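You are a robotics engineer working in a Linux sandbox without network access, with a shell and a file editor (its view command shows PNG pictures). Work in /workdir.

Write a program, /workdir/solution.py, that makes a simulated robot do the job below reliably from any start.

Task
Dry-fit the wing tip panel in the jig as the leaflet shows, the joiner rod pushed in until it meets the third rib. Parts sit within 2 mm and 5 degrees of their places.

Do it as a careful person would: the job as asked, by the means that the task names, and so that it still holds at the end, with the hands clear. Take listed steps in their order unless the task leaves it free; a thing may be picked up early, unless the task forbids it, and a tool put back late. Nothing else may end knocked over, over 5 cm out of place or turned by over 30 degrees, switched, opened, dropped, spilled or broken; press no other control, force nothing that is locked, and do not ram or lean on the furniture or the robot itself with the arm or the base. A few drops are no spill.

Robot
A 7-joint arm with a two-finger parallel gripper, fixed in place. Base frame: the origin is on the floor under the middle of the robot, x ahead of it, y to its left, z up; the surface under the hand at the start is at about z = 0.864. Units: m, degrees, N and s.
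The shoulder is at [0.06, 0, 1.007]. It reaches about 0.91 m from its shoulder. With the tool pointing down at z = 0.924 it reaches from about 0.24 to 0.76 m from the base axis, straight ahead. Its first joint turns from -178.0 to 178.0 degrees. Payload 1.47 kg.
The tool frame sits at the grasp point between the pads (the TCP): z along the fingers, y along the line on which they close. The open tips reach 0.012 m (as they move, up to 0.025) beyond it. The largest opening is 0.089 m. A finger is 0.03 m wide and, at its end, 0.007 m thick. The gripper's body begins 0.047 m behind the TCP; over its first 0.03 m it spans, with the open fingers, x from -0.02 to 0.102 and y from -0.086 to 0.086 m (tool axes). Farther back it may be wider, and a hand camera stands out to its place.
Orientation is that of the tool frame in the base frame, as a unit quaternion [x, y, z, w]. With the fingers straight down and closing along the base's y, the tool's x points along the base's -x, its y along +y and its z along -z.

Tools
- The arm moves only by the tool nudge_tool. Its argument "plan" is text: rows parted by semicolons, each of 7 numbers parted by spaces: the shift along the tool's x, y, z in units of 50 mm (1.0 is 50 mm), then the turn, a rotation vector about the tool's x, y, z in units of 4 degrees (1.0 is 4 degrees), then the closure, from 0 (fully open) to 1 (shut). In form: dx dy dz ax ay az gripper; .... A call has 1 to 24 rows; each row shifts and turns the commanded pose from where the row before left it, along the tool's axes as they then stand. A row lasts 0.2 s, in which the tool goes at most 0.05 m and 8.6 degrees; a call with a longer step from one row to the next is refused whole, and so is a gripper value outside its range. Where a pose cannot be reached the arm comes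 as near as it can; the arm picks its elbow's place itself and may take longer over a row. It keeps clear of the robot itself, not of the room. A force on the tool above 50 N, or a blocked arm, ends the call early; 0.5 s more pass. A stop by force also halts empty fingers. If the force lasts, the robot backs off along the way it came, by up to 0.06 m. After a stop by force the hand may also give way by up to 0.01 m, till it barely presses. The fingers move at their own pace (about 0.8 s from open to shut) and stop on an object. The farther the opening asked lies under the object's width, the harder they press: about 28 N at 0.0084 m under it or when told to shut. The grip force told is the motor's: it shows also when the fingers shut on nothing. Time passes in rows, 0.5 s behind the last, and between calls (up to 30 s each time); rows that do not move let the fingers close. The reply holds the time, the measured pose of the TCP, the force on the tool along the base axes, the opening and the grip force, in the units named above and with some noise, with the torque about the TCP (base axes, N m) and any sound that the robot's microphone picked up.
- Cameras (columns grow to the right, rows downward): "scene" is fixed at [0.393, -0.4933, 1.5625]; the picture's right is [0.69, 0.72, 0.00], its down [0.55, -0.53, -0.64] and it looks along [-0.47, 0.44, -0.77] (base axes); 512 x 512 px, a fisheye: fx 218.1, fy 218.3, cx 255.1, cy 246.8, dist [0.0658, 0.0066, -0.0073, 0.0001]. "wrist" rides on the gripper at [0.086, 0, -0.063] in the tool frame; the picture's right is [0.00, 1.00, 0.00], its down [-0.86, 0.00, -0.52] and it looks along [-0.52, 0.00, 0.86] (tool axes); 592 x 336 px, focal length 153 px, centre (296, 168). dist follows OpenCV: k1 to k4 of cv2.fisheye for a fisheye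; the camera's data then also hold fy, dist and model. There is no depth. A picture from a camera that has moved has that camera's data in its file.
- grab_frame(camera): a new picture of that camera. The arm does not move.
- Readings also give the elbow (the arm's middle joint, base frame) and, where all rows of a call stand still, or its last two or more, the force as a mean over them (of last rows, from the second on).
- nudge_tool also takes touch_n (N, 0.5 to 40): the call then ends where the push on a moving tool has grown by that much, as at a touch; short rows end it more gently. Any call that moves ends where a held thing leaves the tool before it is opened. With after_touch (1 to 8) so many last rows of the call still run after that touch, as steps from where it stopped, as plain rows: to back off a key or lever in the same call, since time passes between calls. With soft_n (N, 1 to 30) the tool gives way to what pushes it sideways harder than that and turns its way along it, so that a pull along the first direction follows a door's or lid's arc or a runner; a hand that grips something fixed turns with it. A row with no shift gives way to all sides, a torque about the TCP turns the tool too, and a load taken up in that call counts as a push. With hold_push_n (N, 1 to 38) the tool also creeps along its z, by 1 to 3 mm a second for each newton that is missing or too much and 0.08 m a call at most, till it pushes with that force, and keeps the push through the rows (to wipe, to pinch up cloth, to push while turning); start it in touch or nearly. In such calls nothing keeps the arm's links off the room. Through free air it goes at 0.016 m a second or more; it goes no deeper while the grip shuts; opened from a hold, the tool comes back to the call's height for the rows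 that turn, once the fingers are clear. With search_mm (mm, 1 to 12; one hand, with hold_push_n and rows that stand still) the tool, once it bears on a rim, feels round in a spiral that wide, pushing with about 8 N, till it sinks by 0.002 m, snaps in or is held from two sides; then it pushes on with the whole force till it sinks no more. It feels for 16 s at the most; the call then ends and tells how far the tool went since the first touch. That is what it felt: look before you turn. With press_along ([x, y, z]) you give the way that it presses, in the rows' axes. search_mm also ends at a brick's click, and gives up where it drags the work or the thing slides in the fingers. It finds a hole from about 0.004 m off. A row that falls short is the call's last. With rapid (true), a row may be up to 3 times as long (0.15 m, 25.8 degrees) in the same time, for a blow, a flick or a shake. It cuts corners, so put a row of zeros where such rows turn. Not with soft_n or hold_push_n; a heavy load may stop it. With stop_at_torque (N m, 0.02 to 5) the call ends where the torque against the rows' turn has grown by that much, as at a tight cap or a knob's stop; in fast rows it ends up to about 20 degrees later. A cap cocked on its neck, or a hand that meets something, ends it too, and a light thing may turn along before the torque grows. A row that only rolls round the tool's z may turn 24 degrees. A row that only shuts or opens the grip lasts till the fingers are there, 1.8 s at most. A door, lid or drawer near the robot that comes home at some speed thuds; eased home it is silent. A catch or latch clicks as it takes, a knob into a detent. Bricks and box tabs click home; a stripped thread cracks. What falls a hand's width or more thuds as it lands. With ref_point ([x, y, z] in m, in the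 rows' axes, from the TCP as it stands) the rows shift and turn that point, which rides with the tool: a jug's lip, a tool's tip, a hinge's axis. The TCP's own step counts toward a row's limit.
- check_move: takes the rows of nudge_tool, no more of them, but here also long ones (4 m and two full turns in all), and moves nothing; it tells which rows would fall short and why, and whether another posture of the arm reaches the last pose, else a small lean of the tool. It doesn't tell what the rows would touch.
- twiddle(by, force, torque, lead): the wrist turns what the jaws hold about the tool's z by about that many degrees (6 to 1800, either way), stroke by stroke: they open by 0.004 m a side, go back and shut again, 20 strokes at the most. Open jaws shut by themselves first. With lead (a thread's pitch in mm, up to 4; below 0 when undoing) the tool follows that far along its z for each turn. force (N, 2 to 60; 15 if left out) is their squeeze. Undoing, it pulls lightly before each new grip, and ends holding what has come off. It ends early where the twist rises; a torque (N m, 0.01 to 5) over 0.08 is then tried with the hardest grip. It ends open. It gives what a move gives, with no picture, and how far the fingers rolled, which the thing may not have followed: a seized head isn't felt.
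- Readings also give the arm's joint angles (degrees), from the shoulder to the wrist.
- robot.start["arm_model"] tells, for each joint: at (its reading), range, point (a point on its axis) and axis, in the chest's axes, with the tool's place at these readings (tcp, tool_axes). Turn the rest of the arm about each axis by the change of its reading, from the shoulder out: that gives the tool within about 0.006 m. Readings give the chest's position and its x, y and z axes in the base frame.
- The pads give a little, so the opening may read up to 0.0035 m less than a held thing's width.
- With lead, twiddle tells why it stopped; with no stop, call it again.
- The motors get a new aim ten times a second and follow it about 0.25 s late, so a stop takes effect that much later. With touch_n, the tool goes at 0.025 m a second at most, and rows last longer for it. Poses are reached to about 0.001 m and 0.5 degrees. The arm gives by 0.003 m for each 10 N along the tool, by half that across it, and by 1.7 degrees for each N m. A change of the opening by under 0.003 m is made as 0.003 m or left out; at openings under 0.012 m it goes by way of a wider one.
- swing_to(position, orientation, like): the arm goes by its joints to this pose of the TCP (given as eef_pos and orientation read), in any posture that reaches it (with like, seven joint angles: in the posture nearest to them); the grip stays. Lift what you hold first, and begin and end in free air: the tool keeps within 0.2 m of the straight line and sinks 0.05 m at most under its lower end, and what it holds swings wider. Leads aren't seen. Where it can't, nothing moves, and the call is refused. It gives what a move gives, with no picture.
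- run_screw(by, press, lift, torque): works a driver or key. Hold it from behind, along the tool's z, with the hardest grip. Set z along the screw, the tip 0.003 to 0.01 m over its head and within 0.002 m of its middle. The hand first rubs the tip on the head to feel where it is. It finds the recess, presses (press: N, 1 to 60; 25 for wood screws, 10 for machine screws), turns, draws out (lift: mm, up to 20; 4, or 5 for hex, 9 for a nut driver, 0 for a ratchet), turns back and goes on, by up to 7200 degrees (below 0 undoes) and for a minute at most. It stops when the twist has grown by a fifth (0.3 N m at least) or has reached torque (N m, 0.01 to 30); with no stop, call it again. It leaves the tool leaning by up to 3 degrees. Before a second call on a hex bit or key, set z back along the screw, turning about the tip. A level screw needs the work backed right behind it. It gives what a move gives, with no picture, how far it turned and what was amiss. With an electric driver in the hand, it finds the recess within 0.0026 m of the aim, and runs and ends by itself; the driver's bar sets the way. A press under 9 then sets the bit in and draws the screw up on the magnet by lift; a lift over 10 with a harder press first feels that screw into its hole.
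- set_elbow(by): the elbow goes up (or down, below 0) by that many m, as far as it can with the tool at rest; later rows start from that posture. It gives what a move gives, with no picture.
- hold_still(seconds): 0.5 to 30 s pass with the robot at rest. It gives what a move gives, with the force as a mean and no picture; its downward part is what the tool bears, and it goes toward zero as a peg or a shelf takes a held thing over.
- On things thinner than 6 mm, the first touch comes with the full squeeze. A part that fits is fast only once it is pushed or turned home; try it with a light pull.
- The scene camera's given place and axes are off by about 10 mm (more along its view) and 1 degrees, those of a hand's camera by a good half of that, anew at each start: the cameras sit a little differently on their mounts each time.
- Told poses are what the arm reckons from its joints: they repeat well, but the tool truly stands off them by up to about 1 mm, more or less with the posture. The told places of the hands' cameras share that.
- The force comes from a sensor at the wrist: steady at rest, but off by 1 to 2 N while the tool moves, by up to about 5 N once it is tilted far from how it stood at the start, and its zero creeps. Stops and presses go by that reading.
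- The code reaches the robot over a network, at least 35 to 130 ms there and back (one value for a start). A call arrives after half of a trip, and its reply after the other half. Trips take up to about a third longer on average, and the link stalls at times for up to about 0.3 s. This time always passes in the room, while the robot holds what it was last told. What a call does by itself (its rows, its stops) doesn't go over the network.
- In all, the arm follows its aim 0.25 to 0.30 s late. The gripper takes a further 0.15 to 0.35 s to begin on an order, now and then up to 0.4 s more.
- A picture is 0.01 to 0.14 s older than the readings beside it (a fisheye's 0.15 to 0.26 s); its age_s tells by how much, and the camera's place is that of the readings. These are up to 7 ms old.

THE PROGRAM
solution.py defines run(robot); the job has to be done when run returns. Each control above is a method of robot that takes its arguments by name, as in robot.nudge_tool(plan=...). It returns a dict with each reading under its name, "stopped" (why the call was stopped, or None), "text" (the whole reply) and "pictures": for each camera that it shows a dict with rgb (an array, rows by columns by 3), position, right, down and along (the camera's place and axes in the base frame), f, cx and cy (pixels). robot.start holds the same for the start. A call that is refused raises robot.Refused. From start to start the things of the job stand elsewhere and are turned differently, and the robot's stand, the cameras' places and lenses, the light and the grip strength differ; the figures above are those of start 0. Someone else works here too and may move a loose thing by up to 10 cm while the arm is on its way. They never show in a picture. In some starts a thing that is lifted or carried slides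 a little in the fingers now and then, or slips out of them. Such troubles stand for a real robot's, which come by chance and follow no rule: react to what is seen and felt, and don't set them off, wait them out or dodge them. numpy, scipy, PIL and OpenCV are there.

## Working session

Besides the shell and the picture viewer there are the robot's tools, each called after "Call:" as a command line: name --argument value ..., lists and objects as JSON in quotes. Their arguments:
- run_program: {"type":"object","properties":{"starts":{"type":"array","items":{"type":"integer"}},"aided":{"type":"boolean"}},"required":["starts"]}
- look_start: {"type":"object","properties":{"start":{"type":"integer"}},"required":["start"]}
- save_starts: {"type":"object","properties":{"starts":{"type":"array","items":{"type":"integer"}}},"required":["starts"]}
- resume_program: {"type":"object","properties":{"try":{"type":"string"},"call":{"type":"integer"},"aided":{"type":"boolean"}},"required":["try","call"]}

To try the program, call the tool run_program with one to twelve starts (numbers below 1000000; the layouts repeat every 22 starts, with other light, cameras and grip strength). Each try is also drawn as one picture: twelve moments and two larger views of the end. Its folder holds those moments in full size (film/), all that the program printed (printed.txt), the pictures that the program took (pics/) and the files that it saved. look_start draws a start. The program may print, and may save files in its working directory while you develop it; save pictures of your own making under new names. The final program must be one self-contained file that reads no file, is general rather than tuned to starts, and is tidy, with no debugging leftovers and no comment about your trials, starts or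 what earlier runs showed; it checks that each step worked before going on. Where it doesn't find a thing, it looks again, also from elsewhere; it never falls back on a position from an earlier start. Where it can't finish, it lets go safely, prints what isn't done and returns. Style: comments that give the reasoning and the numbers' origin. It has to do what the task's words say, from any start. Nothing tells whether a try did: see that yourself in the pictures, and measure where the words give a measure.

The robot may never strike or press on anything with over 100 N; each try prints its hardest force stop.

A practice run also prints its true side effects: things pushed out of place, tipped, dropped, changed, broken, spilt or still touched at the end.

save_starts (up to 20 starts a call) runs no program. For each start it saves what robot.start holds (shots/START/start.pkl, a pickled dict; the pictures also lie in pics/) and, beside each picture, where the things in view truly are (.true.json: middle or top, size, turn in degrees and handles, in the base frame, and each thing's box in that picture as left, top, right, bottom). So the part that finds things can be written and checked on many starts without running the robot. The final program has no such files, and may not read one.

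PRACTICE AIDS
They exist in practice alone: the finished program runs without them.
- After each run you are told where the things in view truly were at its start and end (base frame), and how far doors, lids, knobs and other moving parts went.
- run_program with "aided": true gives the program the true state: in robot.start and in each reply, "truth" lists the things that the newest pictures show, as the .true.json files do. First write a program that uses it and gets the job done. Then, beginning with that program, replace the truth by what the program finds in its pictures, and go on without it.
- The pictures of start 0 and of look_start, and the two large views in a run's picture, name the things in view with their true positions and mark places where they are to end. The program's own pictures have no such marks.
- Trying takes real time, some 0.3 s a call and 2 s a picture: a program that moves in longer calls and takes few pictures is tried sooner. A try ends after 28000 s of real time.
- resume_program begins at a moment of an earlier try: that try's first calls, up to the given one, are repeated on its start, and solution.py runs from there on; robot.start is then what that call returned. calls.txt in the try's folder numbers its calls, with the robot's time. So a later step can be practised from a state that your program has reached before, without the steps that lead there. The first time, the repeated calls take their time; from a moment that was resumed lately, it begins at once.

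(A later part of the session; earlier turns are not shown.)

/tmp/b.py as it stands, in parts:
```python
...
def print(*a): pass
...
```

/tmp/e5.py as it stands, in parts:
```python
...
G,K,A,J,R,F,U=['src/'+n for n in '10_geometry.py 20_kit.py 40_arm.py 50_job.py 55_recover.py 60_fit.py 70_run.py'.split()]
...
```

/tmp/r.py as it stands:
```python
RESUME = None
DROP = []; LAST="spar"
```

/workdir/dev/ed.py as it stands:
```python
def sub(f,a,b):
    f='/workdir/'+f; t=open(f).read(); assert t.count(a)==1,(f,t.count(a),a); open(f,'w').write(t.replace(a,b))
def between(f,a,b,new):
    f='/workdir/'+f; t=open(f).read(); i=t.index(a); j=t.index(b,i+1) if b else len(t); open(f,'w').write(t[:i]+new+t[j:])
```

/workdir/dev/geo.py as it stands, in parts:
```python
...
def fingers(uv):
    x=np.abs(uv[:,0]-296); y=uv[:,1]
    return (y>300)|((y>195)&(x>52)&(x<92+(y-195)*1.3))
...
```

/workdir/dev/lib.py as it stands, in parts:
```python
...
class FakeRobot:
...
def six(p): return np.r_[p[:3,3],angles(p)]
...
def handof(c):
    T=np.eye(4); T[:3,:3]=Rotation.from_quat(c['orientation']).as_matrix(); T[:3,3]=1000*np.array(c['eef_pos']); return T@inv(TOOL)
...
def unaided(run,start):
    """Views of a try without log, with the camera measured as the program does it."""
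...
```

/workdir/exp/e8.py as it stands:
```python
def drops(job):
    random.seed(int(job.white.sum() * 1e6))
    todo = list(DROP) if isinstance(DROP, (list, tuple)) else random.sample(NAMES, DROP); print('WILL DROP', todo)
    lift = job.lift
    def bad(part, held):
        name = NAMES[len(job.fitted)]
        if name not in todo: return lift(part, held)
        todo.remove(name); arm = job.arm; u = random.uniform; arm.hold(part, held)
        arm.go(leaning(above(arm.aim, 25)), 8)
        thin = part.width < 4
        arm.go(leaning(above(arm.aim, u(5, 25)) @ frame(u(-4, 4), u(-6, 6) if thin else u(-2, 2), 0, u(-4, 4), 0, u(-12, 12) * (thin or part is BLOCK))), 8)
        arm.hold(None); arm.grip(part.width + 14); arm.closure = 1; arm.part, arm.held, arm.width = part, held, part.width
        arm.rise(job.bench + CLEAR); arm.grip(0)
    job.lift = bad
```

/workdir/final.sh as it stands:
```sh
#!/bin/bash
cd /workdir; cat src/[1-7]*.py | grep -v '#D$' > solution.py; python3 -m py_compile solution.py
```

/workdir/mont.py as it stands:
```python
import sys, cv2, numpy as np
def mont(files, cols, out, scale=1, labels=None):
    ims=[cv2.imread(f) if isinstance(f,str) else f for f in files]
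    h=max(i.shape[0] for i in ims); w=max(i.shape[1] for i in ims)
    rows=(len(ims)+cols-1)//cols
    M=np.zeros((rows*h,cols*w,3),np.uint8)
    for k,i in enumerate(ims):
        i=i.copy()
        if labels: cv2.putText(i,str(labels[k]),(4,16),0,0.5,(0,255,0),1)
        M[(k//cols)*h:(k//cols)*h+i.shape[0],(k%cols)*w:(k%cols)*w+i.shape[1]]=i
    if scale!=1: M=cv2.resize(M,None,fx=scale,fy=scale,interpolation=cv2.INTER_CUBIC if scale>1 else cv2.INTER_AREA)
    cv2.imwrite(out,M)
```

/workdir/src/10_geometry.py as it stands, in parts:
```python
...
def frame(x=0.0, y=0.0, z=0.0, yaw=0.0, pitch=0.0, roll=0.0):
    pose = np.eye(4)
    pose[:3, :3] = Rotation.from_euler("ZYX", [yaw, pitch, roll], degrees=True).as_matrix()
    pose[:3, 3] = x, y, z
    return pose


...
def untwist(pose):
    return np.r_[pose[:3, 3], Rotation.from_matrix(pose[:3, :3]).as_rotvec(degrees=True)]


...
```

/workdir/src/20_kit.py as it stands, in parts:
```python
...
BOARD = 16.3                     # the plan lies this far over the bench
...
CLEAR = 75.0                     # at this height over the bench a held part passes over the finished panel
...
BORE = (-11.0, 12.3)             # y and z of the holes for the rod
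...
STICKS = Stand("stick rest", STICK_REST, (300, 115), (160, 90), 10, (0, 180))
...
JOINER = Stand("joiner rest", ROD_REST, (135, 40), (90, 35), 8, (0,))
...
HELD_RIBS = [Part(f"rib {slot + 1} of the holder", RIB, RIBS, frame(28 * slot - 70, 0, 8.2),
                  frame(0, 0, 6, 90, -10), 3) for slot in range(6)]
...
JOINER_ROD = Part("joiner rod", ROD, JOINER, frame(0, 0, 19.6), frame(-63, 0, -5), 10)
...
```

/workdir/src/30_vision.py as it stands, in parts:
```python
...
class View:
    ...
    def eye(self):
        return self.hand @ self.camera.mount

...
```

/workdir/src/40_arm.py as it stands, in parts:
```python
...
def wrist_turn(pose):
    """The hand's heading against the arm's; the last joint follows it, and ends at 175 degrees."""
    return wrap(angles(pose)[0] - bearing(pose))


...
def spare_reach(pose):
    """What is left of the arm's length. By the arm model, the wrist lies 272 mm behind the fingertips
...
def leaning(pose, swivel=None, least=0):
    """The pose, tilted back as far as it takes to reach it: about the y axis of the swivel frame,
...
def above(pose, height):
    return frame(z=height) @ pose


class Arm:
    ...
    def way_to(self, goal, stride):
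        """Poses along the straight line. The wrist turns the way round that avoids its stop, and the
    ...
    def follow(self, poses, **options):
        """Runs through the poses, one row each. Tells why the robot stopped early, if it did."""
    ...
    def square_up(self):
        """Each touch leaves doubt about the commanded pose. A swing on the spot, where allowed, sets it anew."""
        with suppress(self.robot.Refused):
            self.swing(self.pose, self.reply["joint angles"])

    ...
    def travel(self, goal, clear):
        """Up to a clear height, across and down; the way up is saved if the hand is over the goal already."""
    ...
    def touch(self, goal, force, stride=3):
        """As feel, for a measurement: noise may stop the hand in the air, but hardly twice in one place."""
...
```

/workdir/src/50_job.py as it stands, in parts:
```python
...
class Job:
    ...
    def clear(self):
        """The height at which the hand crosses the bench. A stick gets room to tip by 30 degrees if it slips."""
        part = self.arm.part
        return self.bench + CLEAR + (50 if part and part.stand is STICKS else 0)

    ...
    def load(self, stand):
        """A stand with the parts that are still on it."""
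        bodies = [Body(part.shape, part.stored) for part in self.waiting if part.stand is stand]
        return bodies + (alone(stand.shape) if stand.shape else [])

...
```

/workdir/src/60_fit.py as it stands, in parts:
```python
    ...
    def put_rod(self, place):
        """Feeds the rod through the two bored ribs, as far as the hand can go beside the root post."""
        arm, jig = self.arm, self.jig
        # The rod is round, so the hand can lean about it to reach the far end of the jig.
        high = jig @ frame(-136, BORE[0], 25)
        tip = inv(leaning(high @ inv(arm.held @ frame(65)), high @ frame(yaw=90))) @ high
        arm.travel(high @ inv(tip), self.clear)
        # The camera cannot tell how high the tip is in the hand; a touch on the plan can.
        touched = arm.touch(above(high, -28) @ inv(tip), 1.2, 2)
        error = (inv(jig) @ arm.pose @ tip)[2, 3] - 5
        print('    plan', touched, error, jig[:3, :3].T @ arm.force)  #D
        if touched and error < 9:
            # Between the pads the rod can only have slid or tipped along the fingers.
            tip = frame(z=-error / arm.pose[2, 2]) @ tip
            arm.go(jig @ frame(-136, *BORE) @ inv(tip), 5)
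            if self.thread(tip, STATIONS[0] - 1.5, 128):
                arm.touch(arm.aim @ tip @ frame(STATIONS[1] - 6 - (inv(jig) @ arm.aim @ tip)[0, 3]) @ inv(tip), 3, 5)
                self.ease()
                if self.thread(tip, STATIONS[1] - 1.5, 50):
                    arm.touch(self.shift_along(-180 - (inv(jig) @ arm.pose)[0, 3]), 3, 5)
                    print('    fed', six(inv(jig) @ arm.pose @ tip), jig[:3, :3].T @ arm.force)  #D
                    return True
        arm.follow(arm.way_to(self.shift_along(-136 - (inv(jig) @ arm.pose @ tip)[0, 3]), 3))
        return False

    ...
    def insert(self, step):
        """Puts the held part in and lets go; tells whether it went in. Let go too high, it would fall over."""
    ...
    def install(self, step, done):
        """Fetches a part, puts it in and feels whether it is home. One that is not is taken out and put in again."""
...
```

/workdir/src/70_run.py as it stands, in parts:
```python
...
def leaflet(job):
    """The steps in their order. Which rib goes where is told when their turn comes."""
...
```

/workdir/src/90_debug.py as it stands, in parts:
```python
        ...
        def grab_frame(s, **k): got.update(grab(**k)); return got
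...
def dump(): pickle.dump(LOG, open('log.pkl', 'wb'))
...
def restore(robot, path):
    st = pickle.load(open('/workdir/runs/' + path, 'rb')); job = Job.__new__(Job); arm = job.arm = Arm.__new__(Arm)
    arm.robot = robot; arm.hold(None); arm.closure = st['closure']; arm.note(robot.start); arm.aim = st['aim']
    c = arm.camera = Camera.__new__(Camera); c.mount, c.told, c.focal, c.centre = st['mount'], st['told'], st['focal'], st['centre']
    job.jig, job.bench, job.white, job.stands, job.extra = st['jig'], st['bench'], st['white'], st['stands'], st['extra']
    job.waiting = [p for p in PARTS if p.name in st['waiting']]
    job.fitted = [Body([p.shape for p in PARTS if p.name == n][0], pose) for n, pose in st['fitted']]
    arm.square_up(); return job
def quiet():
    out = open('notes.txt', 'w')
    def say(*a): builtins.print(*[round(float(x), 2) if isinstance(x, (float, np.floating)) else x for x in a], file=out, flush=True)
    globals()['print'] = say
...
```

View /workdir/v/a.png

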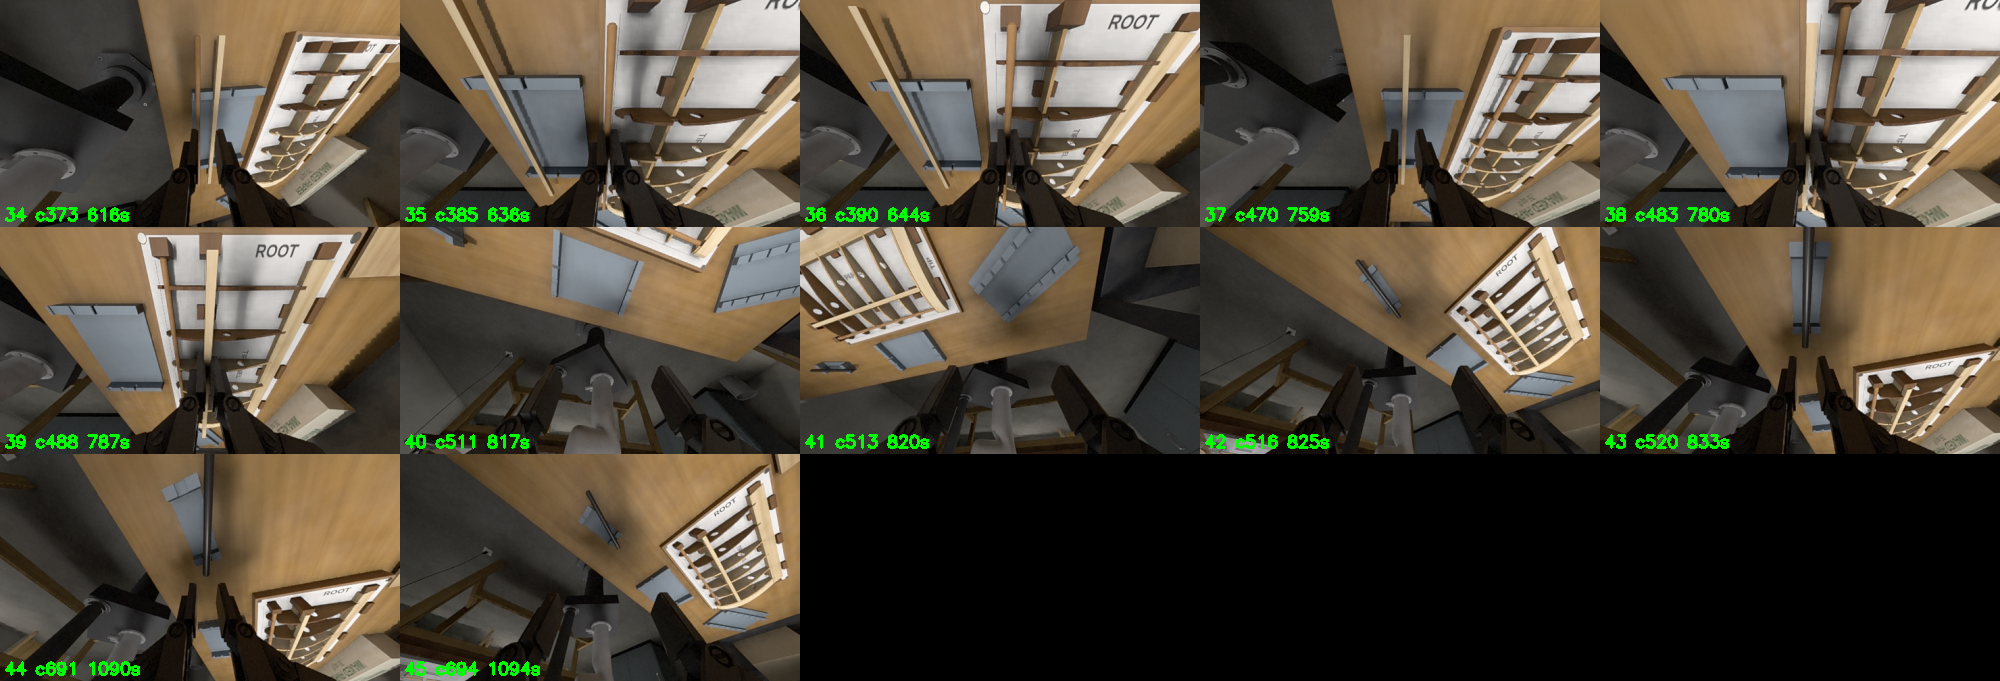

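```bash
cd /workdir && cat exp/e5.py; cat gos.sh; sed -n 80,140p src/90_debug.py; cat build.sh; sed -n '/def set_down/,/def stow/p' src/55_recover.py; grep -n "grab" runs/057_start218/calls.txt | tail -32 | awk '{printf "%s:%s ", $1,$2}'
```

```text
def run(robot):
    quiet()
    job = restore(robot, RESUME[0] + f'/state_{RESUME[1]}.pkl') if RESUME else Job(robot); arm = job.arm
    try:
        if not RESUME: job.survey(); keep(job, 'survey')
        LOG['jig'] = job.jig; done = []; drops(job) if 'drops' in globals() else 0
        for name, step in zip(NAMES, leaflet(job)):
            if len(done) >= len(job.fitted):
                job.install(step, done)
                keep(job, name)
            done.append(step)
            if name == globals().get('LAST'): break
        else: job.stand_back(); print('FINAL'); builtins.print('finished')
    except Exception as e: print(traceback.format_exc()); builtins.print(repr(e))
    dump()
#!/bin/bash
# gos.sh run search: build for a resume at a recorded search; prints the call number
cd /workdir; echo "RESUME = ('$1', $2)" > /tmp/r.py; t=$(grep "search $2\$" runs/$1/notes.txt | sed 's/.* t \([0-9.]*\) .*/\1/'); awk -v t=$t '$2==t {print; exit}' runs/$1/calls.txt
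./build.sh /tmp/r.py exp/e9.py
#!/bin/bash
# build.sh main.py : program parts + debug hooks + an experiment
cd /workdir; cat src/[1-7]*.py src/90_debug.py "$@" > solution.py; python3 -m py_compile solution.py
    def set_down(self, goal, held, moves=()):
        """Brings the frame that the hand holds down to the goal and lets go."""
        arm = self.arm
        arm.travel(above(goal, 20) @ inv(held), self.clear)
        self.seat(goal, held, moves, 3, beyond=5)
        self.release(arm.opening + 9)

    def set_aside(self):
        """Brings the hand clear; what it holds is first set down right where it is."""
        arm = self.arm
        if arm.part:
            arm.hold(None)
            arm.feel(above(arm.aim, self.bench - arm.aim[2, 3]), 2)
        self.release(arm.opening + 9)

    def stow(self):
562:562:895.8 574:574:914.8 579:579:921.7 665:665:1034.8 678:678:1056.0 683:683:1063.1 720:720:1110.0 724:724:1118.1 888:888:1349.7 892:892:1355.0 894:894:1360.3 896:896:1366.2 899:899:1370.8 901:901:1375.6 903:903:1381.7 906:906:1386.0 908:908:1391.9 911:911:1400.8 914:914:1407.5 916:916:1408.9 918:918:1410.4 922:922:1414.1 925:925:1418.4 927:927:1423.7 929:929:1427.3 932:932:1432.7 935:935:1436.3 937:937:1437.2 939:939:1438.3 954:954:1490.1 956:956:1491.8 958:958:1492.9 
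```

Call:
save_starts --starts '[212,218,214]'

```text
shots/212: start.pkl, pics/000_scene.true.json, pics/000_wrist.true.json
shots/218: start.pkl, pics/000_scene.true.json, pics/000_wrist.true.json
shots/214: start.pkl, pics/000_scene.true.json, pics/000_wrist.true.json
```

```bash
cd /workdir && cat > dev/mkstate.py <<'E'
# mkstate.py RUN START: a state for resuming an unaided try before the rod
from lib import *
run,start=map(int,sys.argv[1:3]); V,J,white=unaided(run,start); cam=V[0].camera
class FJ:
    def sort_ribs(s): return HELD_RIBS
steps=list(leaflet(FJ()))[:-1]
st=dict(jig=J,bench=J[2,3]-BOARD,white=white,stands={},waiting=[JOINER_ROD.name],fitted=[(s.part.name,s.place) for s in steps],mount=cam.mount,told=cam.told,focal=cam.focal,centre=cam.centre,aim=np.eye(4),closure=1.0,extra=[p.name for p in HELD_RIBS])
pickle.dump(st,open(f'/workdir/runs/{run:03d}_start{start}/state_cap.pkl','wb')); print(six(J))
E
cd dev; python3 mkstate.py 57 212; python3 mkstate.py 57 218; cd ..; sed -n 500,512p runs/057_start212/calls.txt; sed -n 708,726p runs/057_start218/calls.txt
echo "RESUME = ('057_start212','cap'); DROP=[]; CAP_CALLS=75" > /tmp/r.py; ./build.sh /tmp/r.py exp/e8.py exp/e5.py
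```

```text
[408.9  522.39 880.3  -44.87   0.     0.  ]
[373.78 559.52 880.3  -44.95   0.     0.  ]
500 803.0 s swing_to
501 803.9 s nudge_tool
502 805.5 s nudge_tool
503 806.5 s set_elbow
504 807.9 s nudge_tool
505 810.0 s nudge_tool
506 811.3 s nudge_tool
507 812.2 s swing_to
508 813.1 s nudge_tool
509 815.8 s nudge_tool
510 816.8 s set_elbow
511 816.9 s grab_frame
512 819.5 s nudge_tool
708 1093.0 s nudge_tool
709 1095.0 s nudge_tool
710 1096.3 s nudge_tool
711 1097.1 s swing_to
712 1098.0 s nudge_tool
713 1100.4 s nudge_tool
714 1102.5 s nudge_tool
715 1104.5 s nudge_tool
716 1105.8 s nudge_tool
717 1106.7 s swing_to
718 1107.5 s nudge_tool
719 1109.9 s nudge_tool
720 1110.0 s grab_frame
721 1115.8 s nudge_tool
722 1116.7 s set_elbow
723 1118.0 s nudge_tool
724 1118.1 s grab_frame
725 1119.5 s nudge_tool
726 1120.4 s set_elbow
```

Call:
resume_program --try "057_start212" --call 508 --aided true

```text
start 212: the program ran to its end; ended at 965 s after 86 calls; force stops 0; side effects: wj joiner is still touched; picture: runs/062_start212/film.png
truly, at the start (base frame, m): slotted main spar middle [0.273, 0.423, 0.884], turned -45.0 degrees; notched trailing edge middle [0.297, 0.447, 0.886], turned -45.0 degrees; bored root rib middle [0.632, 0.252, 0.886], turned -16.0 degrees; bored root rib middle [0.552, 0.275, 0.886], turned -16.0 degrees; outer rib middle [0.525, 0.283, 0.886], turned -16.0 degrees; outer rib middle [0.579, 0.267, 0.886], turned -16.0 degrees; outer rib middle [0.605, 0.259, 0.886], turned -16.0 degrees; outer rib middle [0.659, 0.244, 0.886], turned -16.0 degrees; slotted tip block middle [0.156, 0.689, 0.877], turned -103.0 degrees; leading edge dowel middle [0.239, 0.389, 0.883], turned -45.0 degrees; square top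 spar middle [0.256, 0.406, 0.883], turned -45.0 degrees; stick rest middle [0.271, 0.421, 0.873], turned -45.0 degrees; rib holder middle [0.591, 0.261, 0.872], turned -16.0 degrees; wing panel leaflet middle [0.613, 0.649, 1.179], turned -46.0 degrees
truly, at the end (base frame, m): slotted main spar middle [0.386, 0.498, 0.889], turned -45.0 degrees; notched trailing edge middle [0.461, 0.574, 0.884], turned -45.0 degrees; bored root rib middle [0.35, 0.569, 0.893], turned -45.0 degrees; bored root rib middle [0.315, 0.604, 0.893], turned -45.0 degrees; outer rib middle [0.386, 0.533, 0.893], turned -45.0 degrees; outer rib middle [0.456, 0.464, 0.893], turned -45.0 degrees; slotted tip block middle [0.498, 0.417, 0.893], turned -45.0 degrees; leading edge dowel middle [0.35, 0.479, 0.893], turned -45.0 degrees; square top spar middle [0.378, 0.506, 0.904], turned -45.0 degrees; carbon joiner rod middle [0.338, 0.579, 0.893], turned 135.0 degrees; joiner rest middle [0.079, 0.632, 0.873], turned -59.0 degrees; stick rest middle [0.273, 0.423, 0.873], turned -45.0 degrees; upper right workbench drawer middle [0.354, 0.47, 0.72], slid to 0.0 (shut 0.0, open 0.3); balsa sheet middle [0.209, 0.945, 0.872], turned -43.0 degrees; balsa sheet middle [0.207, 0.964, 0.869], turned -44.0 degrees; lower right workbench drawer middle [0.354, 0.47, 0.626], slid to 0.0 (shut 0.0, open 0.3)
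truly, parts that move: upper right workbench drawer slides from 0 (shut) to 300 (open) mm: 0 at the start, 0 to 0 on the way, 0 at the end; lower right workbench drawer slides from 0 (shut) to 300 (open) mm: 0 at the start, 0 to 0 on the way, 0 at the end; upper left workbench drawer slides from 0 (shut) to 300 (open) mm: 0 at the start, 0 to 0 on the way, 0 at the end
RuntimeError('call cap')
```

```bash
cd /workdir && cat runs/062_start212/notes.txt | cut -c1-200 | head -40; cat runs/062_start212/calls.txt | sed -n '505,545p' | awk '{printf "%s:%s:%s ", $1,$2,$4}'; echo; sed -n '505,560p' runs/057_start212/calls.txt | awk '{printf "%s:%s:%s ", $1,$2,$4}'; echo;  sed -n '720,770p' runs/057_start218/calls.txt | awk '{printf "%s:%s:%s ", $1,$2,$4}'
```

```text
WILL DROP []
   elbow 25.5 25.5 0.64
   spotted joiner rest [0.26 0.33 0.43]
   spotted joiner rest [0.38 0.46 0.51]
   elbow 40.4 22.7 1.51
   spotted joiner rest [0.36 0.39 0.9 ]
   elbow 27.7 27.7 0.73
joiner rod stand [-0.6   0.81 -0.35 -0.04 -0.28 -0.36] 0.77
   part [ 0.09  0.08 -0.32  0.12 -0.01  0.02] 0.97
   elbow 27.6 27.6 0.94
   grip 10.0 [-0.5 -0.2 -0.3] [ 0.53 -0.11  0.31 -0.14 -0.06 -0.1 ]
Fetching it back: the joiner rod slipped out of the fingers.
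  look over [-285.3   -72.15   66.27  118.95    0.      0.  ] t 858.0 search 0
   elbow 20.7 20.7 0.77
   stand [1.13 0.74 0.41 0.92 0.01 0.26] 0.85
   part [ 8.5  -2.36 -0.5   0.06 -0.05  0.01] 0.08
   seek [-275.41 -106.28  -11.73  132.72   -0.07   -0.08] 0.68
   grab [  0.     0.    -3.87 180.     0.     0.  ] 22.0 0
   elbow 21.7 21.7 0.86
   grip 10.0 [-0.7 -0.4 -0.1] [ 0.02  0.11 -0.4  -0.12  0.    0.16]
   elbow 28.7 16.1 0.6
    down True -0.1 [-0.37 -0.13 -0.13 -0.   -0.07 -0.18] [0.19 0.7  0.6 ]
  look over [-312.44 -154.76    3.3   165.97    0.      0.  ] t 903.5 search 1
   stand [ 0.03  0.21 -0.36 -0.22 -0.04  0.18] 0.67
   part [ 0.33  0.31 -0.27  0.09 -0.16  0.02] 0.9
joiner rod stand [-0.84  0.41 -0.66  0.25 -0.32 -0.28] 0.8
   part [ 0.57  0.04 -0.25 -0.03 -0.03  0.01] 0.88
   grip 10.0 [-0.5 -0.2 -0.1] [-0.12 -0.29 -0.59  0.23 -0.01 -0.26]
    plan True -1.13 [-0.43 -0.42  0.3 ]
    peck 0.0 0.0 [  7.06 -10.47  12.16   0.11  -0.09  -0.01] [-0.28 -0.28 -0.6 ]
    eased True [-247.72  -10.24    5.09    0.11   -0.21    7.03] [-0.35  0.07 -0.2 ]
    eased True [-209.33   -9.83    4.69    0.11   -0.21    7.03] [-0.5  -0.49  0.1 ]
    peck 0.0 0.0 [  6.98 -10.16  12.06   0.11  -0.09  -0.01] [-0.28 -0.42 -0.5 ]
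    eased True [-197.95   -9.5     5.09    0.21   -0.21    7.03] [-0.35 -0.49 -0.1 ]
    fed [-51.63 -10.32  12.08   0.22  -0.09  -0.01] [-0.64 -0.07 -0.2 ]
Traceback (most recent call last):
  File "solution.py", line 1808, in run
    job.install(step, done)
    ~~~~~~~~~~~^^^^^^^^^^^^
  File "solution.py", line 1640, in install
505:810.0:nudge_tool 506:811.3:nudge_tool 507:812.2:swing_to 508:813.1:nudge_tool 509:814.0:swing_to 510:816.7:nudge_tool 511:817.7:set_elbow 512:817.9:grab_frame 513:825.9:nudge_tool 514:826.0:grab_frame 515:832.9:nudge_tool 516:834.1:set_elbow 517:834.3:grab_frame 518:840.1:nudge_tool 519:841.1:set_elbow 520:842.4:nudge_tool 521:842.6:grab_frame 522:844.2:nudge_tool 523:845.1:set_elbow 524:846.6:nudge_tool 525:848.5:nudge_tool 526:850.2:nudge_tool 527:851.7:nudge_tool 528:852.6:nudge_tool 529:854.4:nudge_tool 530:855.9:nudge_tool 531:857.1:nudge_tool 532:858.0:swing_to 533:859.2:nudge_tool 534:860.1:set_elbow 535:860.3:grab_frame 536:861.2:nudge_tool 537:861.3:grab_frame 538:863.0:nudge_tool 539:863.2:grab_frame 540:879.9:nudge_tool 541:880.8:set_elbow 542:884.2:nudge_tool 543:886.5:nudge_tool 544:888.5:nudge_tool 545:890.0:nudge_tool 
505:810.0:nudge_tool 506:811.3:nudge_tool 507:812.2:swing_to 508:813.1:nudge_tool 509:815.8:nudge_tool 510:816.8:set_elbow 511:816.9:grab_frame 512:819.5:nudge_tool 513:819.7:grab_frame 514:823.2:nudge_tool 515:824.4:set_elbow 516:824.6:grab_frame 517:830.4:nudge_tool 518:831.5:set_elbow 519:832.8:nudge_tool 520:832.9:grab_frame 521:834.4:nudge_tool 522:835.4:set_elbow 523:836.8:nudge_tool 524:838.7:nudge_tool 525:840.6:nudge_tool 526:842.1:nudge_tool 527:843.0:nudge_tool 528:848.0:nudge_tool 529:848.9:swing_to 530:849.8:nudge_tool 531:850.7:swing_to 532:852.0:nudge_tool 533:852.9:swing_to 534:857.8:nudge_tool 535:858.8:set_elbow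 536:861.1:nudge_tool 537:863.0:nudge_tool 538:864.0:nudge_tool 539:865.6:nudge_tool 540:867.1:nudge_tool 541:868.2:nudge_tool 542:869.3:nudge_tool 543:870.3:nudge_tool 544:871.8:nudge_tool 545:873.3:nudge_tool 546:874.4:nudge_tool 547:875.6:nudge_tool 548:876.5:nudge_tool 549:878.0:nudge_tool 550:879.5:nudge_tool 551:880.6:nudge_tool 552:881.7:nudge_tool 553:883.2:nudge_tool 554:884.5:nudge_tool 555:885.4:swing_to 556:886.5:nudge_tool 557:888.4:nudge_tool 558:889.4:set_elbow 559:890.8:nudge_tool 560:892.9:nudge_tool 
720:1110.0:grab_frame 721:1115.8:nudge_tool 722:1116.7:set_elbow 723:1118.0:nudge_tool 724:1118.1:grab_frame 725:1119.5:nudge_tool 726:1120.4:set_elbow 727:1121.8:nudge_tool 728:1123.6:nudge_tool 729:1125.2:nudge_tool 730:1126.7:nudge_tool 731:1128.3:nudge_tool 732:1133.3:nudge_tool 733:1136.2:nudge_tool 734:1137.3:nudge_tool 735:1138.2:nudge_tool 736:1139.5:nudge_tool 737:1140.3:swing_to 738:1141.3:nudge_tool 739:1146.3:nudge_tool 740:1147.2:set_elbow 741:1149.5:nudge_tool 742:1151.6:nudge_tool 743:1152.5:nudge_tool 744:1153.9:nudge_tool 745:1155.3:nudge_tool 746:1156.3:nudge_tool 747:1157.5:nudge_tool 748:1159.1:nudge_tool 749:1160.4:nudge_tool 750:1161.2:swing_to 751:1162.2:nudge_tool 752:1164.1:nudge_tool 753:1165.0:set_elbow 754:1166.4:nudge_tool 755:1168.5:nudge_tool 756:1169.7:nudge_tool 757:1170.5:swing_to 758:1171.4:nudge_tool 759:1173.3:nudge_tool 760:1174.7:nudge_tool 761:1176.8:nudge_tool 762:1178.0:nudge_tool 763:1178.9:swing_to 764:1179.7:nudge_tool 765:1181.5:nudge_tool 766:1182.5:set_elbow 767:1184.2:nudge_tool 768:1186.3:nudge_tool 769:1187.6:nudge_tool 770:1188.4:swing_to 
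```

```bash
cd /workdir && cat > solution.py <<'E'
def run(robot):
    s = robot.start
    print(s['text'][:900])
    print([t for t in s.get('truth') or [] if 'rod' in t['name'] or 'joiner' in t['name']])
    robot.grab_frame(camera='wrist'); robot.grab_frame(camera='scene')
    raise RuntimeError('probe only')
E
```

```text
(no output)
```

Call:
resume_program --try "057_start212" --call 528 --aided true

```text
start 212: the program crashed; ended at 848 s after 2 calls; force stops 0; side effects: wj joiner is still touched; picture: runs/063_start212/film.png
truly, at the start (base frame, m): slotted main spar middle [0.273, 0.423, 0.884], turned -45.0 degrees; notched trailing edge middle [0.297, 0.447, 0.886], turned -45.0 degrees; bored root rib middle [0.632, 0.252, 0.886], turned -16.0 degrees; bored root rib middle [0.552, 0.275, 0.886], turned -16.0 degrees; outer rib middle [0.525, 0.283, 0.886], turned -16.0 degrees; outer rib middle [0.579, 0.267, 0.886], turned -16.0 degrees; outer rib middle [0.605, 0.259, 0.886], turned -16.0 degrees; outer rib middle [0.659, 0.244, 0.886], turned -16.0 degrees; slotted tip block middle [0.156, 0.689, 0.877], turned -103.0 degrees; leading edge dowel middle [0.239, 0.389, 0.883], turned -45.0 degrees; square top spar middle [0.256, 0.406, 0.883], turned -45.0 degrees; stick rest middle [0.271, 0.421, 0.873], turned -45.0 degrees; rib holder middle [0.591, 0.261, 0.872], turned -16.0 degrees; wing panel leaflet middle [0.613, 0.649, 1.179], turned -46.0 degrees
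truly, at the end (base frame, m): slotted main spar middle [0.385, 0.499, 0.889], turned -45.0 degrees; notched trailing edge middle [0.461, 0.574, 0.884], turned -45.0 degrees; outer rib middle [0.385, 0.534, 0.893], turned -45.0 degrees; outer rib middle [0.456, 0.464, 0.893], turned -45.0 degrees; slotted tip block middle [0.498, 0.417, 0.893], turned -45.0 degrees; leading edge dowel middle [0.35, 0.48, 0.893], turned -45.0 degrees; square top spar middle [0.378, 0.507, 0.904], turned -45.0 degrees; carbon joiner rod middle [0.26, 0.658, 0.944], turned 135.0 degrees; joiner rest middle [0.082, 0.633, 0.873], turned -60.0 degrees; balsa sheet middle [0.209, 0.945, 0.872], turned -43.0 degrees; balsa sheet middle [0.207, 0.964, 0.869], turned -44.0 degrees; stick rest middle [0.273, 0.423, 0.873], turned -45.0 degrees; balsa sheet middle [0.205, 0.983, 0.866], turned -46.0 degrees; upper right workbench drawer middle [0.354, 0.47, 0.72], slid to 0.0 (shut 0.0, open 0.3); upper left workbench drawer middle [-0.048, 0.871, 0.72], slid to 0.0 (shut 0.0, open 0.3); wing panel leaflet middle [0.613, 0.649, 1.179], turned -46.0 degrees
truly, parts that move: upper right workbench drawer slides from 0 (shut) to 300 (open) mm: 0 at the start, 0 to 0 on the way, 0 at the end; lower right workbench drawer slides from 0 (shut) to 300 (open) mm: 0 at the start, 0 to 0 on the way, 0 at the end; upper left workbench drawer slides from 0 (shut) to 300 (open) mm: 0 at the start, 0 to 0 on the way, 0 at the end; lower left workbench drawer slides from 0 (shut) to 300 (open) mm: 0 at the start, 0 to 0 on the way, 0 at the end
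t: 848.0
eef_pos: [0.2127, 0.7, 0.9628]
orientation: [0.922, -0.381, 0.02, -0.073]
contact_force: [-0.6, -0.1, -0.5]
torque: [0.04, -0.09, 0.0]
grip_width: 0.01
grasp_force: 27.7
joint angles: [80.6, 50.6, -3.8, 45.0, -0.9, 76.7, 123.3]
elbow: [0.1059, 0.256, 1.152]
joints allow a turn about the tool's z of: [60.0, -310.0]
chest position: [-0.0, 0.0001, 1.007]
chest axes: [[1.0, 0.0, 0.0], [0.0, 1.0, 0.0], [0.0, 0.0, 1.0]]
[]
Traceback (most recent call last):
  File "solution.py", line 6, in run
    raise RuntimeError('probe only')
RuntimeError: probe only
```

```bash
cd /workdir && ./final.sh > /dev/null; cat > dev/t212.py <<'E'
from lib import *
jig=frame(408.9,522.39,880.3,-44.87); held=inv(JOINER_ROD.grip)
high = jig @ frame(-136, BORE[0], 25)
tip = inv(leaning(high @ inv(held @ frame(65)), high @ frame(yaw=90))) @ high
goal=high@inv(tip); print(six(goal),spare_reach(goal),CLEAR)
g=leaning(above(goal,864+CLEAR-goal[2,3])); print(six(g),spare_reach(g),wrist_turn(g))
p=handof(dict(eef_pos=[0.2127,0.7,0.9628],orientation=[0.922,-0.381,0.02,-0.073])); print(six(p),spare_reach(p)); print(untwist(inv(g)@p))
E
cd dev; python3 t212.py; cd ..; grep -n "^CLEAR\|^TOOL" src/*.py
```

```text
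[214.47 701.28 900.34 -44.87   0.     7.  ] 14.878551930998015 75.0
[214.47 701.28 939.   -44.85   1.07   8.69] 14.102924515170002 -122.43205403347295
[215.01 702.98 938.09 -44.82   1.07   8.61] 12.379071301276895
[-0.8   1.43 -1.16 -0.08  0.    0.03]
src/20_kit.py:11:CLEAR = 75.0                     # at this height over the bench a held part passes over the finished panel
src/30_vision.py:7:TOOL = frame(z=25, roll=180)
```

```bash
cd /workdir/dev && cat > t213.py <<'E'
from lib import *
st=FakeRobot(212).start
for j in st['arm_model']['joints'] if isinstance(st['arm_model'],dict) and 'joints' in st['arm_model'] else [st['arm_model']]: print(j)
R=[]
for f in sorted(glob.glob('/workdir/runs/0[4-6]*/log.pkl')):
    try: L=pickle.load(open(f,'rb'))
    except Exception: continue
    for k in L['calls']:
        if k.get('joint angles'): R.append([*k['joint angles'],spare_reach(handof(k))])
R=np.array(R); print(len(R)); 
for lo in range(0,40,2):
    m=(R[:,7]>=lo)&(R[:,7]<lo+2)
    if m.any(): print(lo,m.sum(),np.percentile(R[m,3],[0,5,50,95]))
print(np.histogram(R[:,3],bins=np.arange(20,60,1)))
E
python3 t213.py
```

```text
{'at': [43.85, -10.02, 0.76, 92.79, 0.12, 97.22, -135.42], 'range': [[-175.0, 175.0], [-116.0, 118.0], [-175.0, 175.0], [-3.0, 181.0], [-175.0, 175.0], [-95.0, 178.0], [-175.0, 175.0]], 'point': [[0.06, 0.0, 0.0], [0.06, 0.0, 0.0], [0.0232, -0.0353, 0.2885], [0.06, 0.001, 0.2977], [0.2948, 0.2329, 0.4176], [0.2948, 0.2329, 0.4176], [0.3489, 0.2863, 0.3207]], 'axis': [[0.0, 0.0, 1.0], [-0.6928, 0.7212, 0.0], [-0.1255, -0.1205, 0.9848], [-0.7022, 0.712, -0.0023], [0.7061, 0.6968, 0.1258], [-0.7024, 0.7118, -0.0002], [0.0002, 0.0, -1.0]], 'slides': [False, False, False, False, False, False, False], 'tcp': [0.349, 0.2863, 0.1709], 'tool_axes': [[-1.0, -0.0007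, -0.0002], [-0.0007, 1.0, 0.0], [0.0002, 0.0, -1.0]]}
16394
0 2 [22.5  22.65 24.   25.35]
2 2 [33.6  33.62 33.8  33.98]
4 2 [38.3 38.3 38.3 38.3]
6 25 [37.7 37.9 40.  40.6]
8 43 [40.   40.21 41.1  42.99]
10 48 [42.2  42.5  44.1  44.77]
12 188 [43.6 44.7 45.5 46.4]
14 283 [45.7  46.21 47.2  48.29]
16 131 [47.3  47.7  48.6  49.75]
18 50 [49.4  49.59 50.5  51.3 ]
20 51 [51.   51.25 51.8  52.5 ]
22 40 [52.2  52.3  53.4  53.91]
24 79 [53.5 53.8 54.5 55.2]
26 44 [54.9  55.12 55.6  56.27]
28 36 [56.4  56.58 57.25 57.82]
30 40 [57.2  57.39 58.25 58.91]
32 63 [58.2  58.6  59.3  59.99]
34 83 [59.1  59.51 60.3  61.09]
36 27 [60.7  60.93 61.7  62.2 ]
38 47 [61.3  62.2  63.   63.47]
(array([  0,   0,   1,   0,   0,   1,   0,   0,   0,   0,   0,   0,   0,   1,   1,   0,   0,   2,   4,   7,  33,  14,  15,  17,  63, 115, 125, 173, 113,  45,  33,  44,
        28,  34,  58,  55,  14,  42,  41]), array([20, 21, 22, 23, 24, 25, 26, 27, 28, 29, 30, 31, 32, 33, 34, 35, 36, 37, 38, 39, 40, 41, 42, 43, 44, 45, 46, 47, 48, 49, 50, 51, 52, 53, 54, 55, 56, 57, 58, 59]))
```

```bash
cd /workdir && cat > solution.py <<'E'
def run(robot):
    s = robot.start
    print(s['text'][:700])
    print(robot.check_move(plan="0 0 0 0 0 0 1")['text'][:300])
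    raise RuntimeError('probe only')
E
```

```text
(no output)
```

Call:
resume_program --try "057_start212" --call 530

```text
start 212: the program crashed; ended at 850 s after 1 calls; force stops 0; side effects: wj joiner is still touched; picture: runs/064_start212/film.png
truly, at the start (base frame, m): slotted main spar middle [0.273, 0.423, 0.884], turned -45.0 degrees; notched trailing edge middle [0.297, 0.447, 0.886], turned -45.0 degrees; bored root rib middle [0.632, 0.252, 0.886], turned -16.0 degrees; bored root rib middle [0.552, 0.275, 0.886], turned -16.0 degrees; outer rib middle [0.525, 0.283, 0.886], turned -16.0 degrees; outer rib middle [0.579, 0.267, 0.886], turned -16.0 degrees; outer rib middle [0.605, 0.259, 0.886], turned -16.0 degrees; outer rib middle [0.659, 0.244, 0.886], turned -16.0 degrees; slotted tip block middle [0.156, 0.689, 0.877], turned -103.0 degrees; leading edge dowel middle [0.239, 0.389, 0.883], turned -45.0 degrees; square top spar middle [0.256, 0.406, 0.883], turned -45.0 degrees; stick rest middle [0.271, 0.421, 0.873], turned -45.0 degrees; rib holder middle [0.591, 0.261, 0.872], turned -16.0 degrees; wing panel leaflet middle [0.613, 0.649, 1.179], turned -46.0 degrees
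truly, at the end (base frame, m): slotted main spar middle [0.385, 0.499, 0.889], turned -45.0 degrees; notched trailing edge middle [0.461, 0.574, 0.884], turned -45.0 degrees; outer rib middle [0.385, 0.534, 0.893], turned -45.0 degrees; outer rib middle [0.456, 0.464, 0.893], turned -45.0 degrees; slotted tip block middle [0.498, 0.417, 0.893], turned -45.0 degrees; leading edge dowel middle [0.35, 0.48, 0.893], turned -45.0 degrees; square top spar middle [0.378, 0.507, 0.904], turned -45.0 degrees; carbon joiner rod middle [0.26, 0.657, 0.945], turned 135.0 degrees; joiner rest middle [0.082, 0.633, 0.873], turned -60.0 degrees; balsa sheet middle [0.209, 0.945, 0.872], turned -43.0 degrees; balsa sheet middle [0.207, 0.964, 0.869], turned -44.0 degrees; stick rest middle [0.273, 0.423, 0.873], turned -45.0 degrees; balsa sheet middle [0.205, 0.983, 0.866], turned -46.0 degrees; upper right workbench drawer middle [0.354, 0.47, 0.72], slid to 0.0 (shut 0.0, open 0.3); upper left workbench drawer middle [-0.048, 0.871, 0.72], slid to 0.0 (shut 0.0, open 0.3); wing panel leaflet middle [0.613, 0.649, 1.179], turned -46.0 degrees
truly, parts that move: upper right workbench drawer slides from 0 (shut) to 300 (open) mm: 0 at the start, 0 to 0 on the way, 0 at the end; upper left workbench drawer slides from 0 (shut) to 300 (open) mm: 0 at the start, 0 to 0 on the way, 0 at the end
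t: 850.0
eef_pos: [0.2135, 0.6992, 0.9637]
orientation: [0.922, -0.38, 0.02, -0.073]
contact_force: [-0.7, -0.1, -0.5]
torque: [0.04, -0.11, 0.0]
grip_width: 0.01
grasp_force: 27.7
joint angles: [80.5, 50.3, -3.8, 45.5, -0.9, 76.5, 123.2]
elbow: [0.1059, 0.255, 1.154]
joints allow a turn about the tool's z of: [60.0, -310.0]
chest position: [-0.0, 0.0001, 1.007]
chest axes: [[1.0, 0.0, 0.0], [0.0, 1.0, 0.0], [0.0, 0.0, 1.0]]
every row is in reach
Traceback (most recent call last):
  File "solution.py", line 5, in run
    raise RuntimeError('probe only')
RuntimeError: probe only
```

```bash
cd /workdir && cat > /tmp/p.py <<'E'
def run(robot):
    job = restore(robot, '057_start212/state_cap.pkl'); arm = job.arm
    jig=job.jig; held=inv(JOINER_ROD.grip)
    high = jig @ frame(-136, BORE[0], 25)
    tip = inv(leaning(high @ inv(held @ frame(65)), high @ frame(yaw=90))) @ high
    goal=high@inv(tip); g=leaning(above(goal,job.bench+CLEAR-goal[2,3]))
    print('now', six(arm.pose), arm.reply['joint angles'])
    for k in range(3):
        arm.follow(arm.way_to(g,40)); print('go', untwist(inv(g)@arm.pose), arm.reply['joint angles'], arm.reply['text'][:60].replace('\n',' '))
        arm.follow([arm.aim]*3); print('wait', untwist(inv(g)@arm.pose))
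        arm.square_up(); print('square', untwist(inv(g)@arm.pose))
    raise RuntimeError('probe only')
E
./build.sh /tmp/p.py
```

```text
(no output)
```

Call:
resume_program --try "057_start212" --call 527

```text
start 212: the program crashed; ended at 857 s after 10 calls; force stops 0; side effects: wj joiner is still touched; picture: runs/065_start212/film.png
truly, at the start (base frame, m): slotted main spar middle [0.273, 0.423, 0.884], turned -45.0 degrees; notched trailing edge middle [0.297, 0.447, 0.886], turned -45.0 degrees; bored root rib middle [0.632, 0.252, 0.886], turned -16.0 degrees; bored root rib middle [0.552, 0.275, 0.886], turned -16.0 degrees; outer rib middle [0.525, 0.283, 0.886], turned -16.0 degrees; outer rib middle [0.579, 0.267, 0.886], turned -16.0 degrees; outer rib middle [0.605, 0.259, 0.886], turned -16.0 degrees; outer rib middle [0.659, 0.244, 0.886], turned -16.0 degrees; slotted tip block middle [0.156, 0.689, 0.877], turned -103.0 degrees; leading edge dowel middle [0.239, 0.389, 0.883], turned -45.0 degrees; square top spar middle [0.256, 0.406, 0.883], turned -45.0 degrees; stick rest middle [0.271, 0.421, 0.873], turned -45.0 degrees; rib holder middle [0.591, 0.261, 0.872], turned -16.0 degrees; wing panel leaflet middle [0.613, 0.649, 1.179], turned -46.0 degrees
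truly, at the end (base frame, m): slotted main spar middle [0.385, 0.499, 0.889], turned -45.0 degrees; notched trailing edge middle [0.461, 0.574, 0.884], turned -45.0 degrees; outer rib middle [0.385, 0.534, 0.893], turned -45.0 degrees; outer rib middle [0.456, 0.464, 0.893], turned -45.0 degrees; slotted tip block middle [0.498, 0.417, 0.893], turned -45.0 degrees; leading edge dowel middle [0.35, 0.48, 0.893], turned -45.0 degrees; square top spar middle [0.378, 0.507, 0.904], turned -45.0 degrees; carbon joiner rod middle [0.259, 0.656, 0.945], turned 135.0 degrees; joiner rest middle [0.082, 0.633, 0.873], turned -60.0 degrees; balsa sheet middle [0.209, 0.945, 0.872], turned -43.0 degrees; balsa sheet middle [0.207, 0.964, 0.869], turned -44.0 degrees; stick rest middle [0.273, 0.423, 0.873], turned -45.0 degrees; balsa sheet middle [0.205, 0.983, 0.866], turned -46.0 degrees; upper right workbench drawer middle [0.354, 0.47, 0.72], slid to 0.0 (shut 0.0, open 0.3); upper left workbench drawer middle [-0.048, 0.871, 0.72], slid to 0.0 (shut 0.0, open 0.3); wing panel leaflet middle [0.613, 0.649, 1.179], turned -46.0 degrees
truly, parts that move: upper right workbench drawer slides from 0 (shut) to 300 (open) mm: 0 at the start, 0 to 0 on the way, 0 at the end; lower right workbench drawer slides from 0 (shut) to 300 (open) mm: 0 at the start, 0 to 0 on the way, 0 at the end; upper left workbench drawer slides from 0 (shut) to 300 (open) mm: 0 at the start, 0 to 0 on the way, 0 at the end; lower left workbench drawer slides from 0 (shut) to 300 (open) mm: 0 at the start, 0 to 0 on the way, 0 at the end
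now [112.52 578.24 938.2  120.25  -0.06  -0.1 ] [62.3, 23.9, 27.9, 89.1, -11.7, 69.9, -28.0]
go [-0.09 -0.17 -0.09  0.02 -0.21  0.01] [80.0, 49.7, -2.1, 46.4, -2.6, 76.2, 124.1] t: 849.0 eef_pos: [0.2119, 0.6983, 0.9636] orientation: [0.9
wait [ 0.1   0.1  -0.02  0.12 -0.16  0.05]
square [ 0.1   0.1  -0.02  0.12 -0.16  0.05]
go [ 0.1   0.1  -0.02  0.12 -0.16  0.05] [80.0, 49.6, -2.1, 46.5, -2.6, 76.1, 124.0] t: 852.1 eef_pos: [0.2122, 0.6983, 0.9637] orientation: [0.9
wait [ 0.1   0.1  -0.02  0.12 -0.16  0.05]
square [ 0.1   0.1  -0.02  0.12 -0.16  0.05]
go [ 0.03  0.03 -0.01  0.12 -0.16  0.05] [80.0, 49.6, -2.1, 46.5, -2.6, 76.1, 124.0] t: 855.1 eef_pos: [0.2121, 0.6983, 0.9637] orientation: [0.9
wait [ 0.1   0.1  -0.02  0.12 -0.16  0.05]
square [ 0.1   0.1  -0.02  0.12 -0.16  0.05]
Traceback (most recent call last):
  File "solution.py", line 1796, in run
    raise RuntimeError('probe only')
RuntimeError: probe only
```

```bash
cd /workdir && cat > /tmp/e.py <<'E'
import sys; sys.path.insert(0,'/workdir/dev')
from ed import *
between('src/60_fit.py','''        arm.travel(high @ inv(tip), self.clear)
''','''        if touched and error < 9:''','''        for _ in range(3):
            arm.travel(high @ inv(tip), self.clear)
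            # The camera cannot tell how high the tip is in the hand; a touch on the plan can.
            touched = arm.touch(above(high, -28) @ inv(tip), 1.2, 2)
            error = (inv(jig) @ arm.pose @ tip)[2, 3] - 5
            print('    plan', touched, error, jig[:3, :3].T @ arm.force)  #D
            if error < 6:
                break
            # The rod has tipped in the fingers. Laying it flat on the plan levels it.
            arm.touch(above(high, -20) @ inv(tip), 8)
            print('    levelled', bool(arm.reply['stopped']), six(inv(jig) @ arm.pose @ tip), jig[:3, :3].T @ arm.force)  #D
''')
sub('src/50_job.py','''        """The height at which the hand crosses the bench. A stick gets room to tip by 30 degrees if it slips."""
        part = self.arm.part
        return self.bench + CLEAR + (50 if part and part.stand is STICKS else 0)''','''        """The height at which the hand crosses the bench. Sticks and rod get room to tip by 30 degrees if they slip."""
        part = self.arm.part
        return self.bench + CLEAR + (50 if part and part.stand in (STICKS, JOINER) else 0)''')
E
python3 /tmp/e.py; grep -n "Stand = \|class Stand" -A3 src/20_kit.py | head; cat > exp/e20.py <<'E'
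def run(robot):
    quiet()
    job = restore(robot, RESUME[0] + f'/state_{RESUME[1]}.pkl'); arm = job.arm
    steps = list(leaflet(job)); todo = list(TIPS)
    lift, close = job.lift, job.close_on
    def bad_close(grip, opening, beyond=0):
        if todo and job.arm.part is None and opening == JOINER_ROD.width + JOINER_ROD.play and getattr(job, 'usual', False):
            job.tipped = todo.pop(0); print('TIPPING', job.tipped)
            return close(grip @ frame(0, 0, 5) @ frame(pitch=-job.tipped) @ frame(0, 0, -5), opening, beyond)
        job.tipped = 0
        return close(grip, opening, beyond)
    take = job.take
    def bad_take(part, pose):
        job.usual = True
        try: return take(part, pose)
        finally: job.usual = False
    def bad_lift(part, held):
        return lift(part, inv(part.grip) if job.tipped else held)
    job.close_on, job.take, job.lift = bad_close, bad_take, bad_lift
    job.press_again = lambda *a, **k: print('press again')
    try:
        job.install(steps[-1], steps[:-1]); print('FINAL')
    except Exception as e: print(traceback.format_exc())
    dump(); builtins.print(open('notes.txt').read()[-3500:])
    raise RuntimeError('probe only')
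E
echo "RESUME = ('057_start212','cap'); TIPS=[15,15]; CAP_CALLS=220" > /tmp/r.py; ./build.sh /tmp/r.py exp/e20.py
```

```text
66:Stand = namedtuple("Stand", "name shape extent patch height yaws")
67-STICKS = Stand("stick rest", STICK_REST, (300, 115), (160, 90), 10, (0, 180))
68-RIBS = Stand("rib holder", RIB_HOLDER, (185, 155), (175, 120), 10, (0, 180))
69-JOINER = Stand("joiner rest", ROD_REST, (135, 40), (90, 35), 8, (0,))
```

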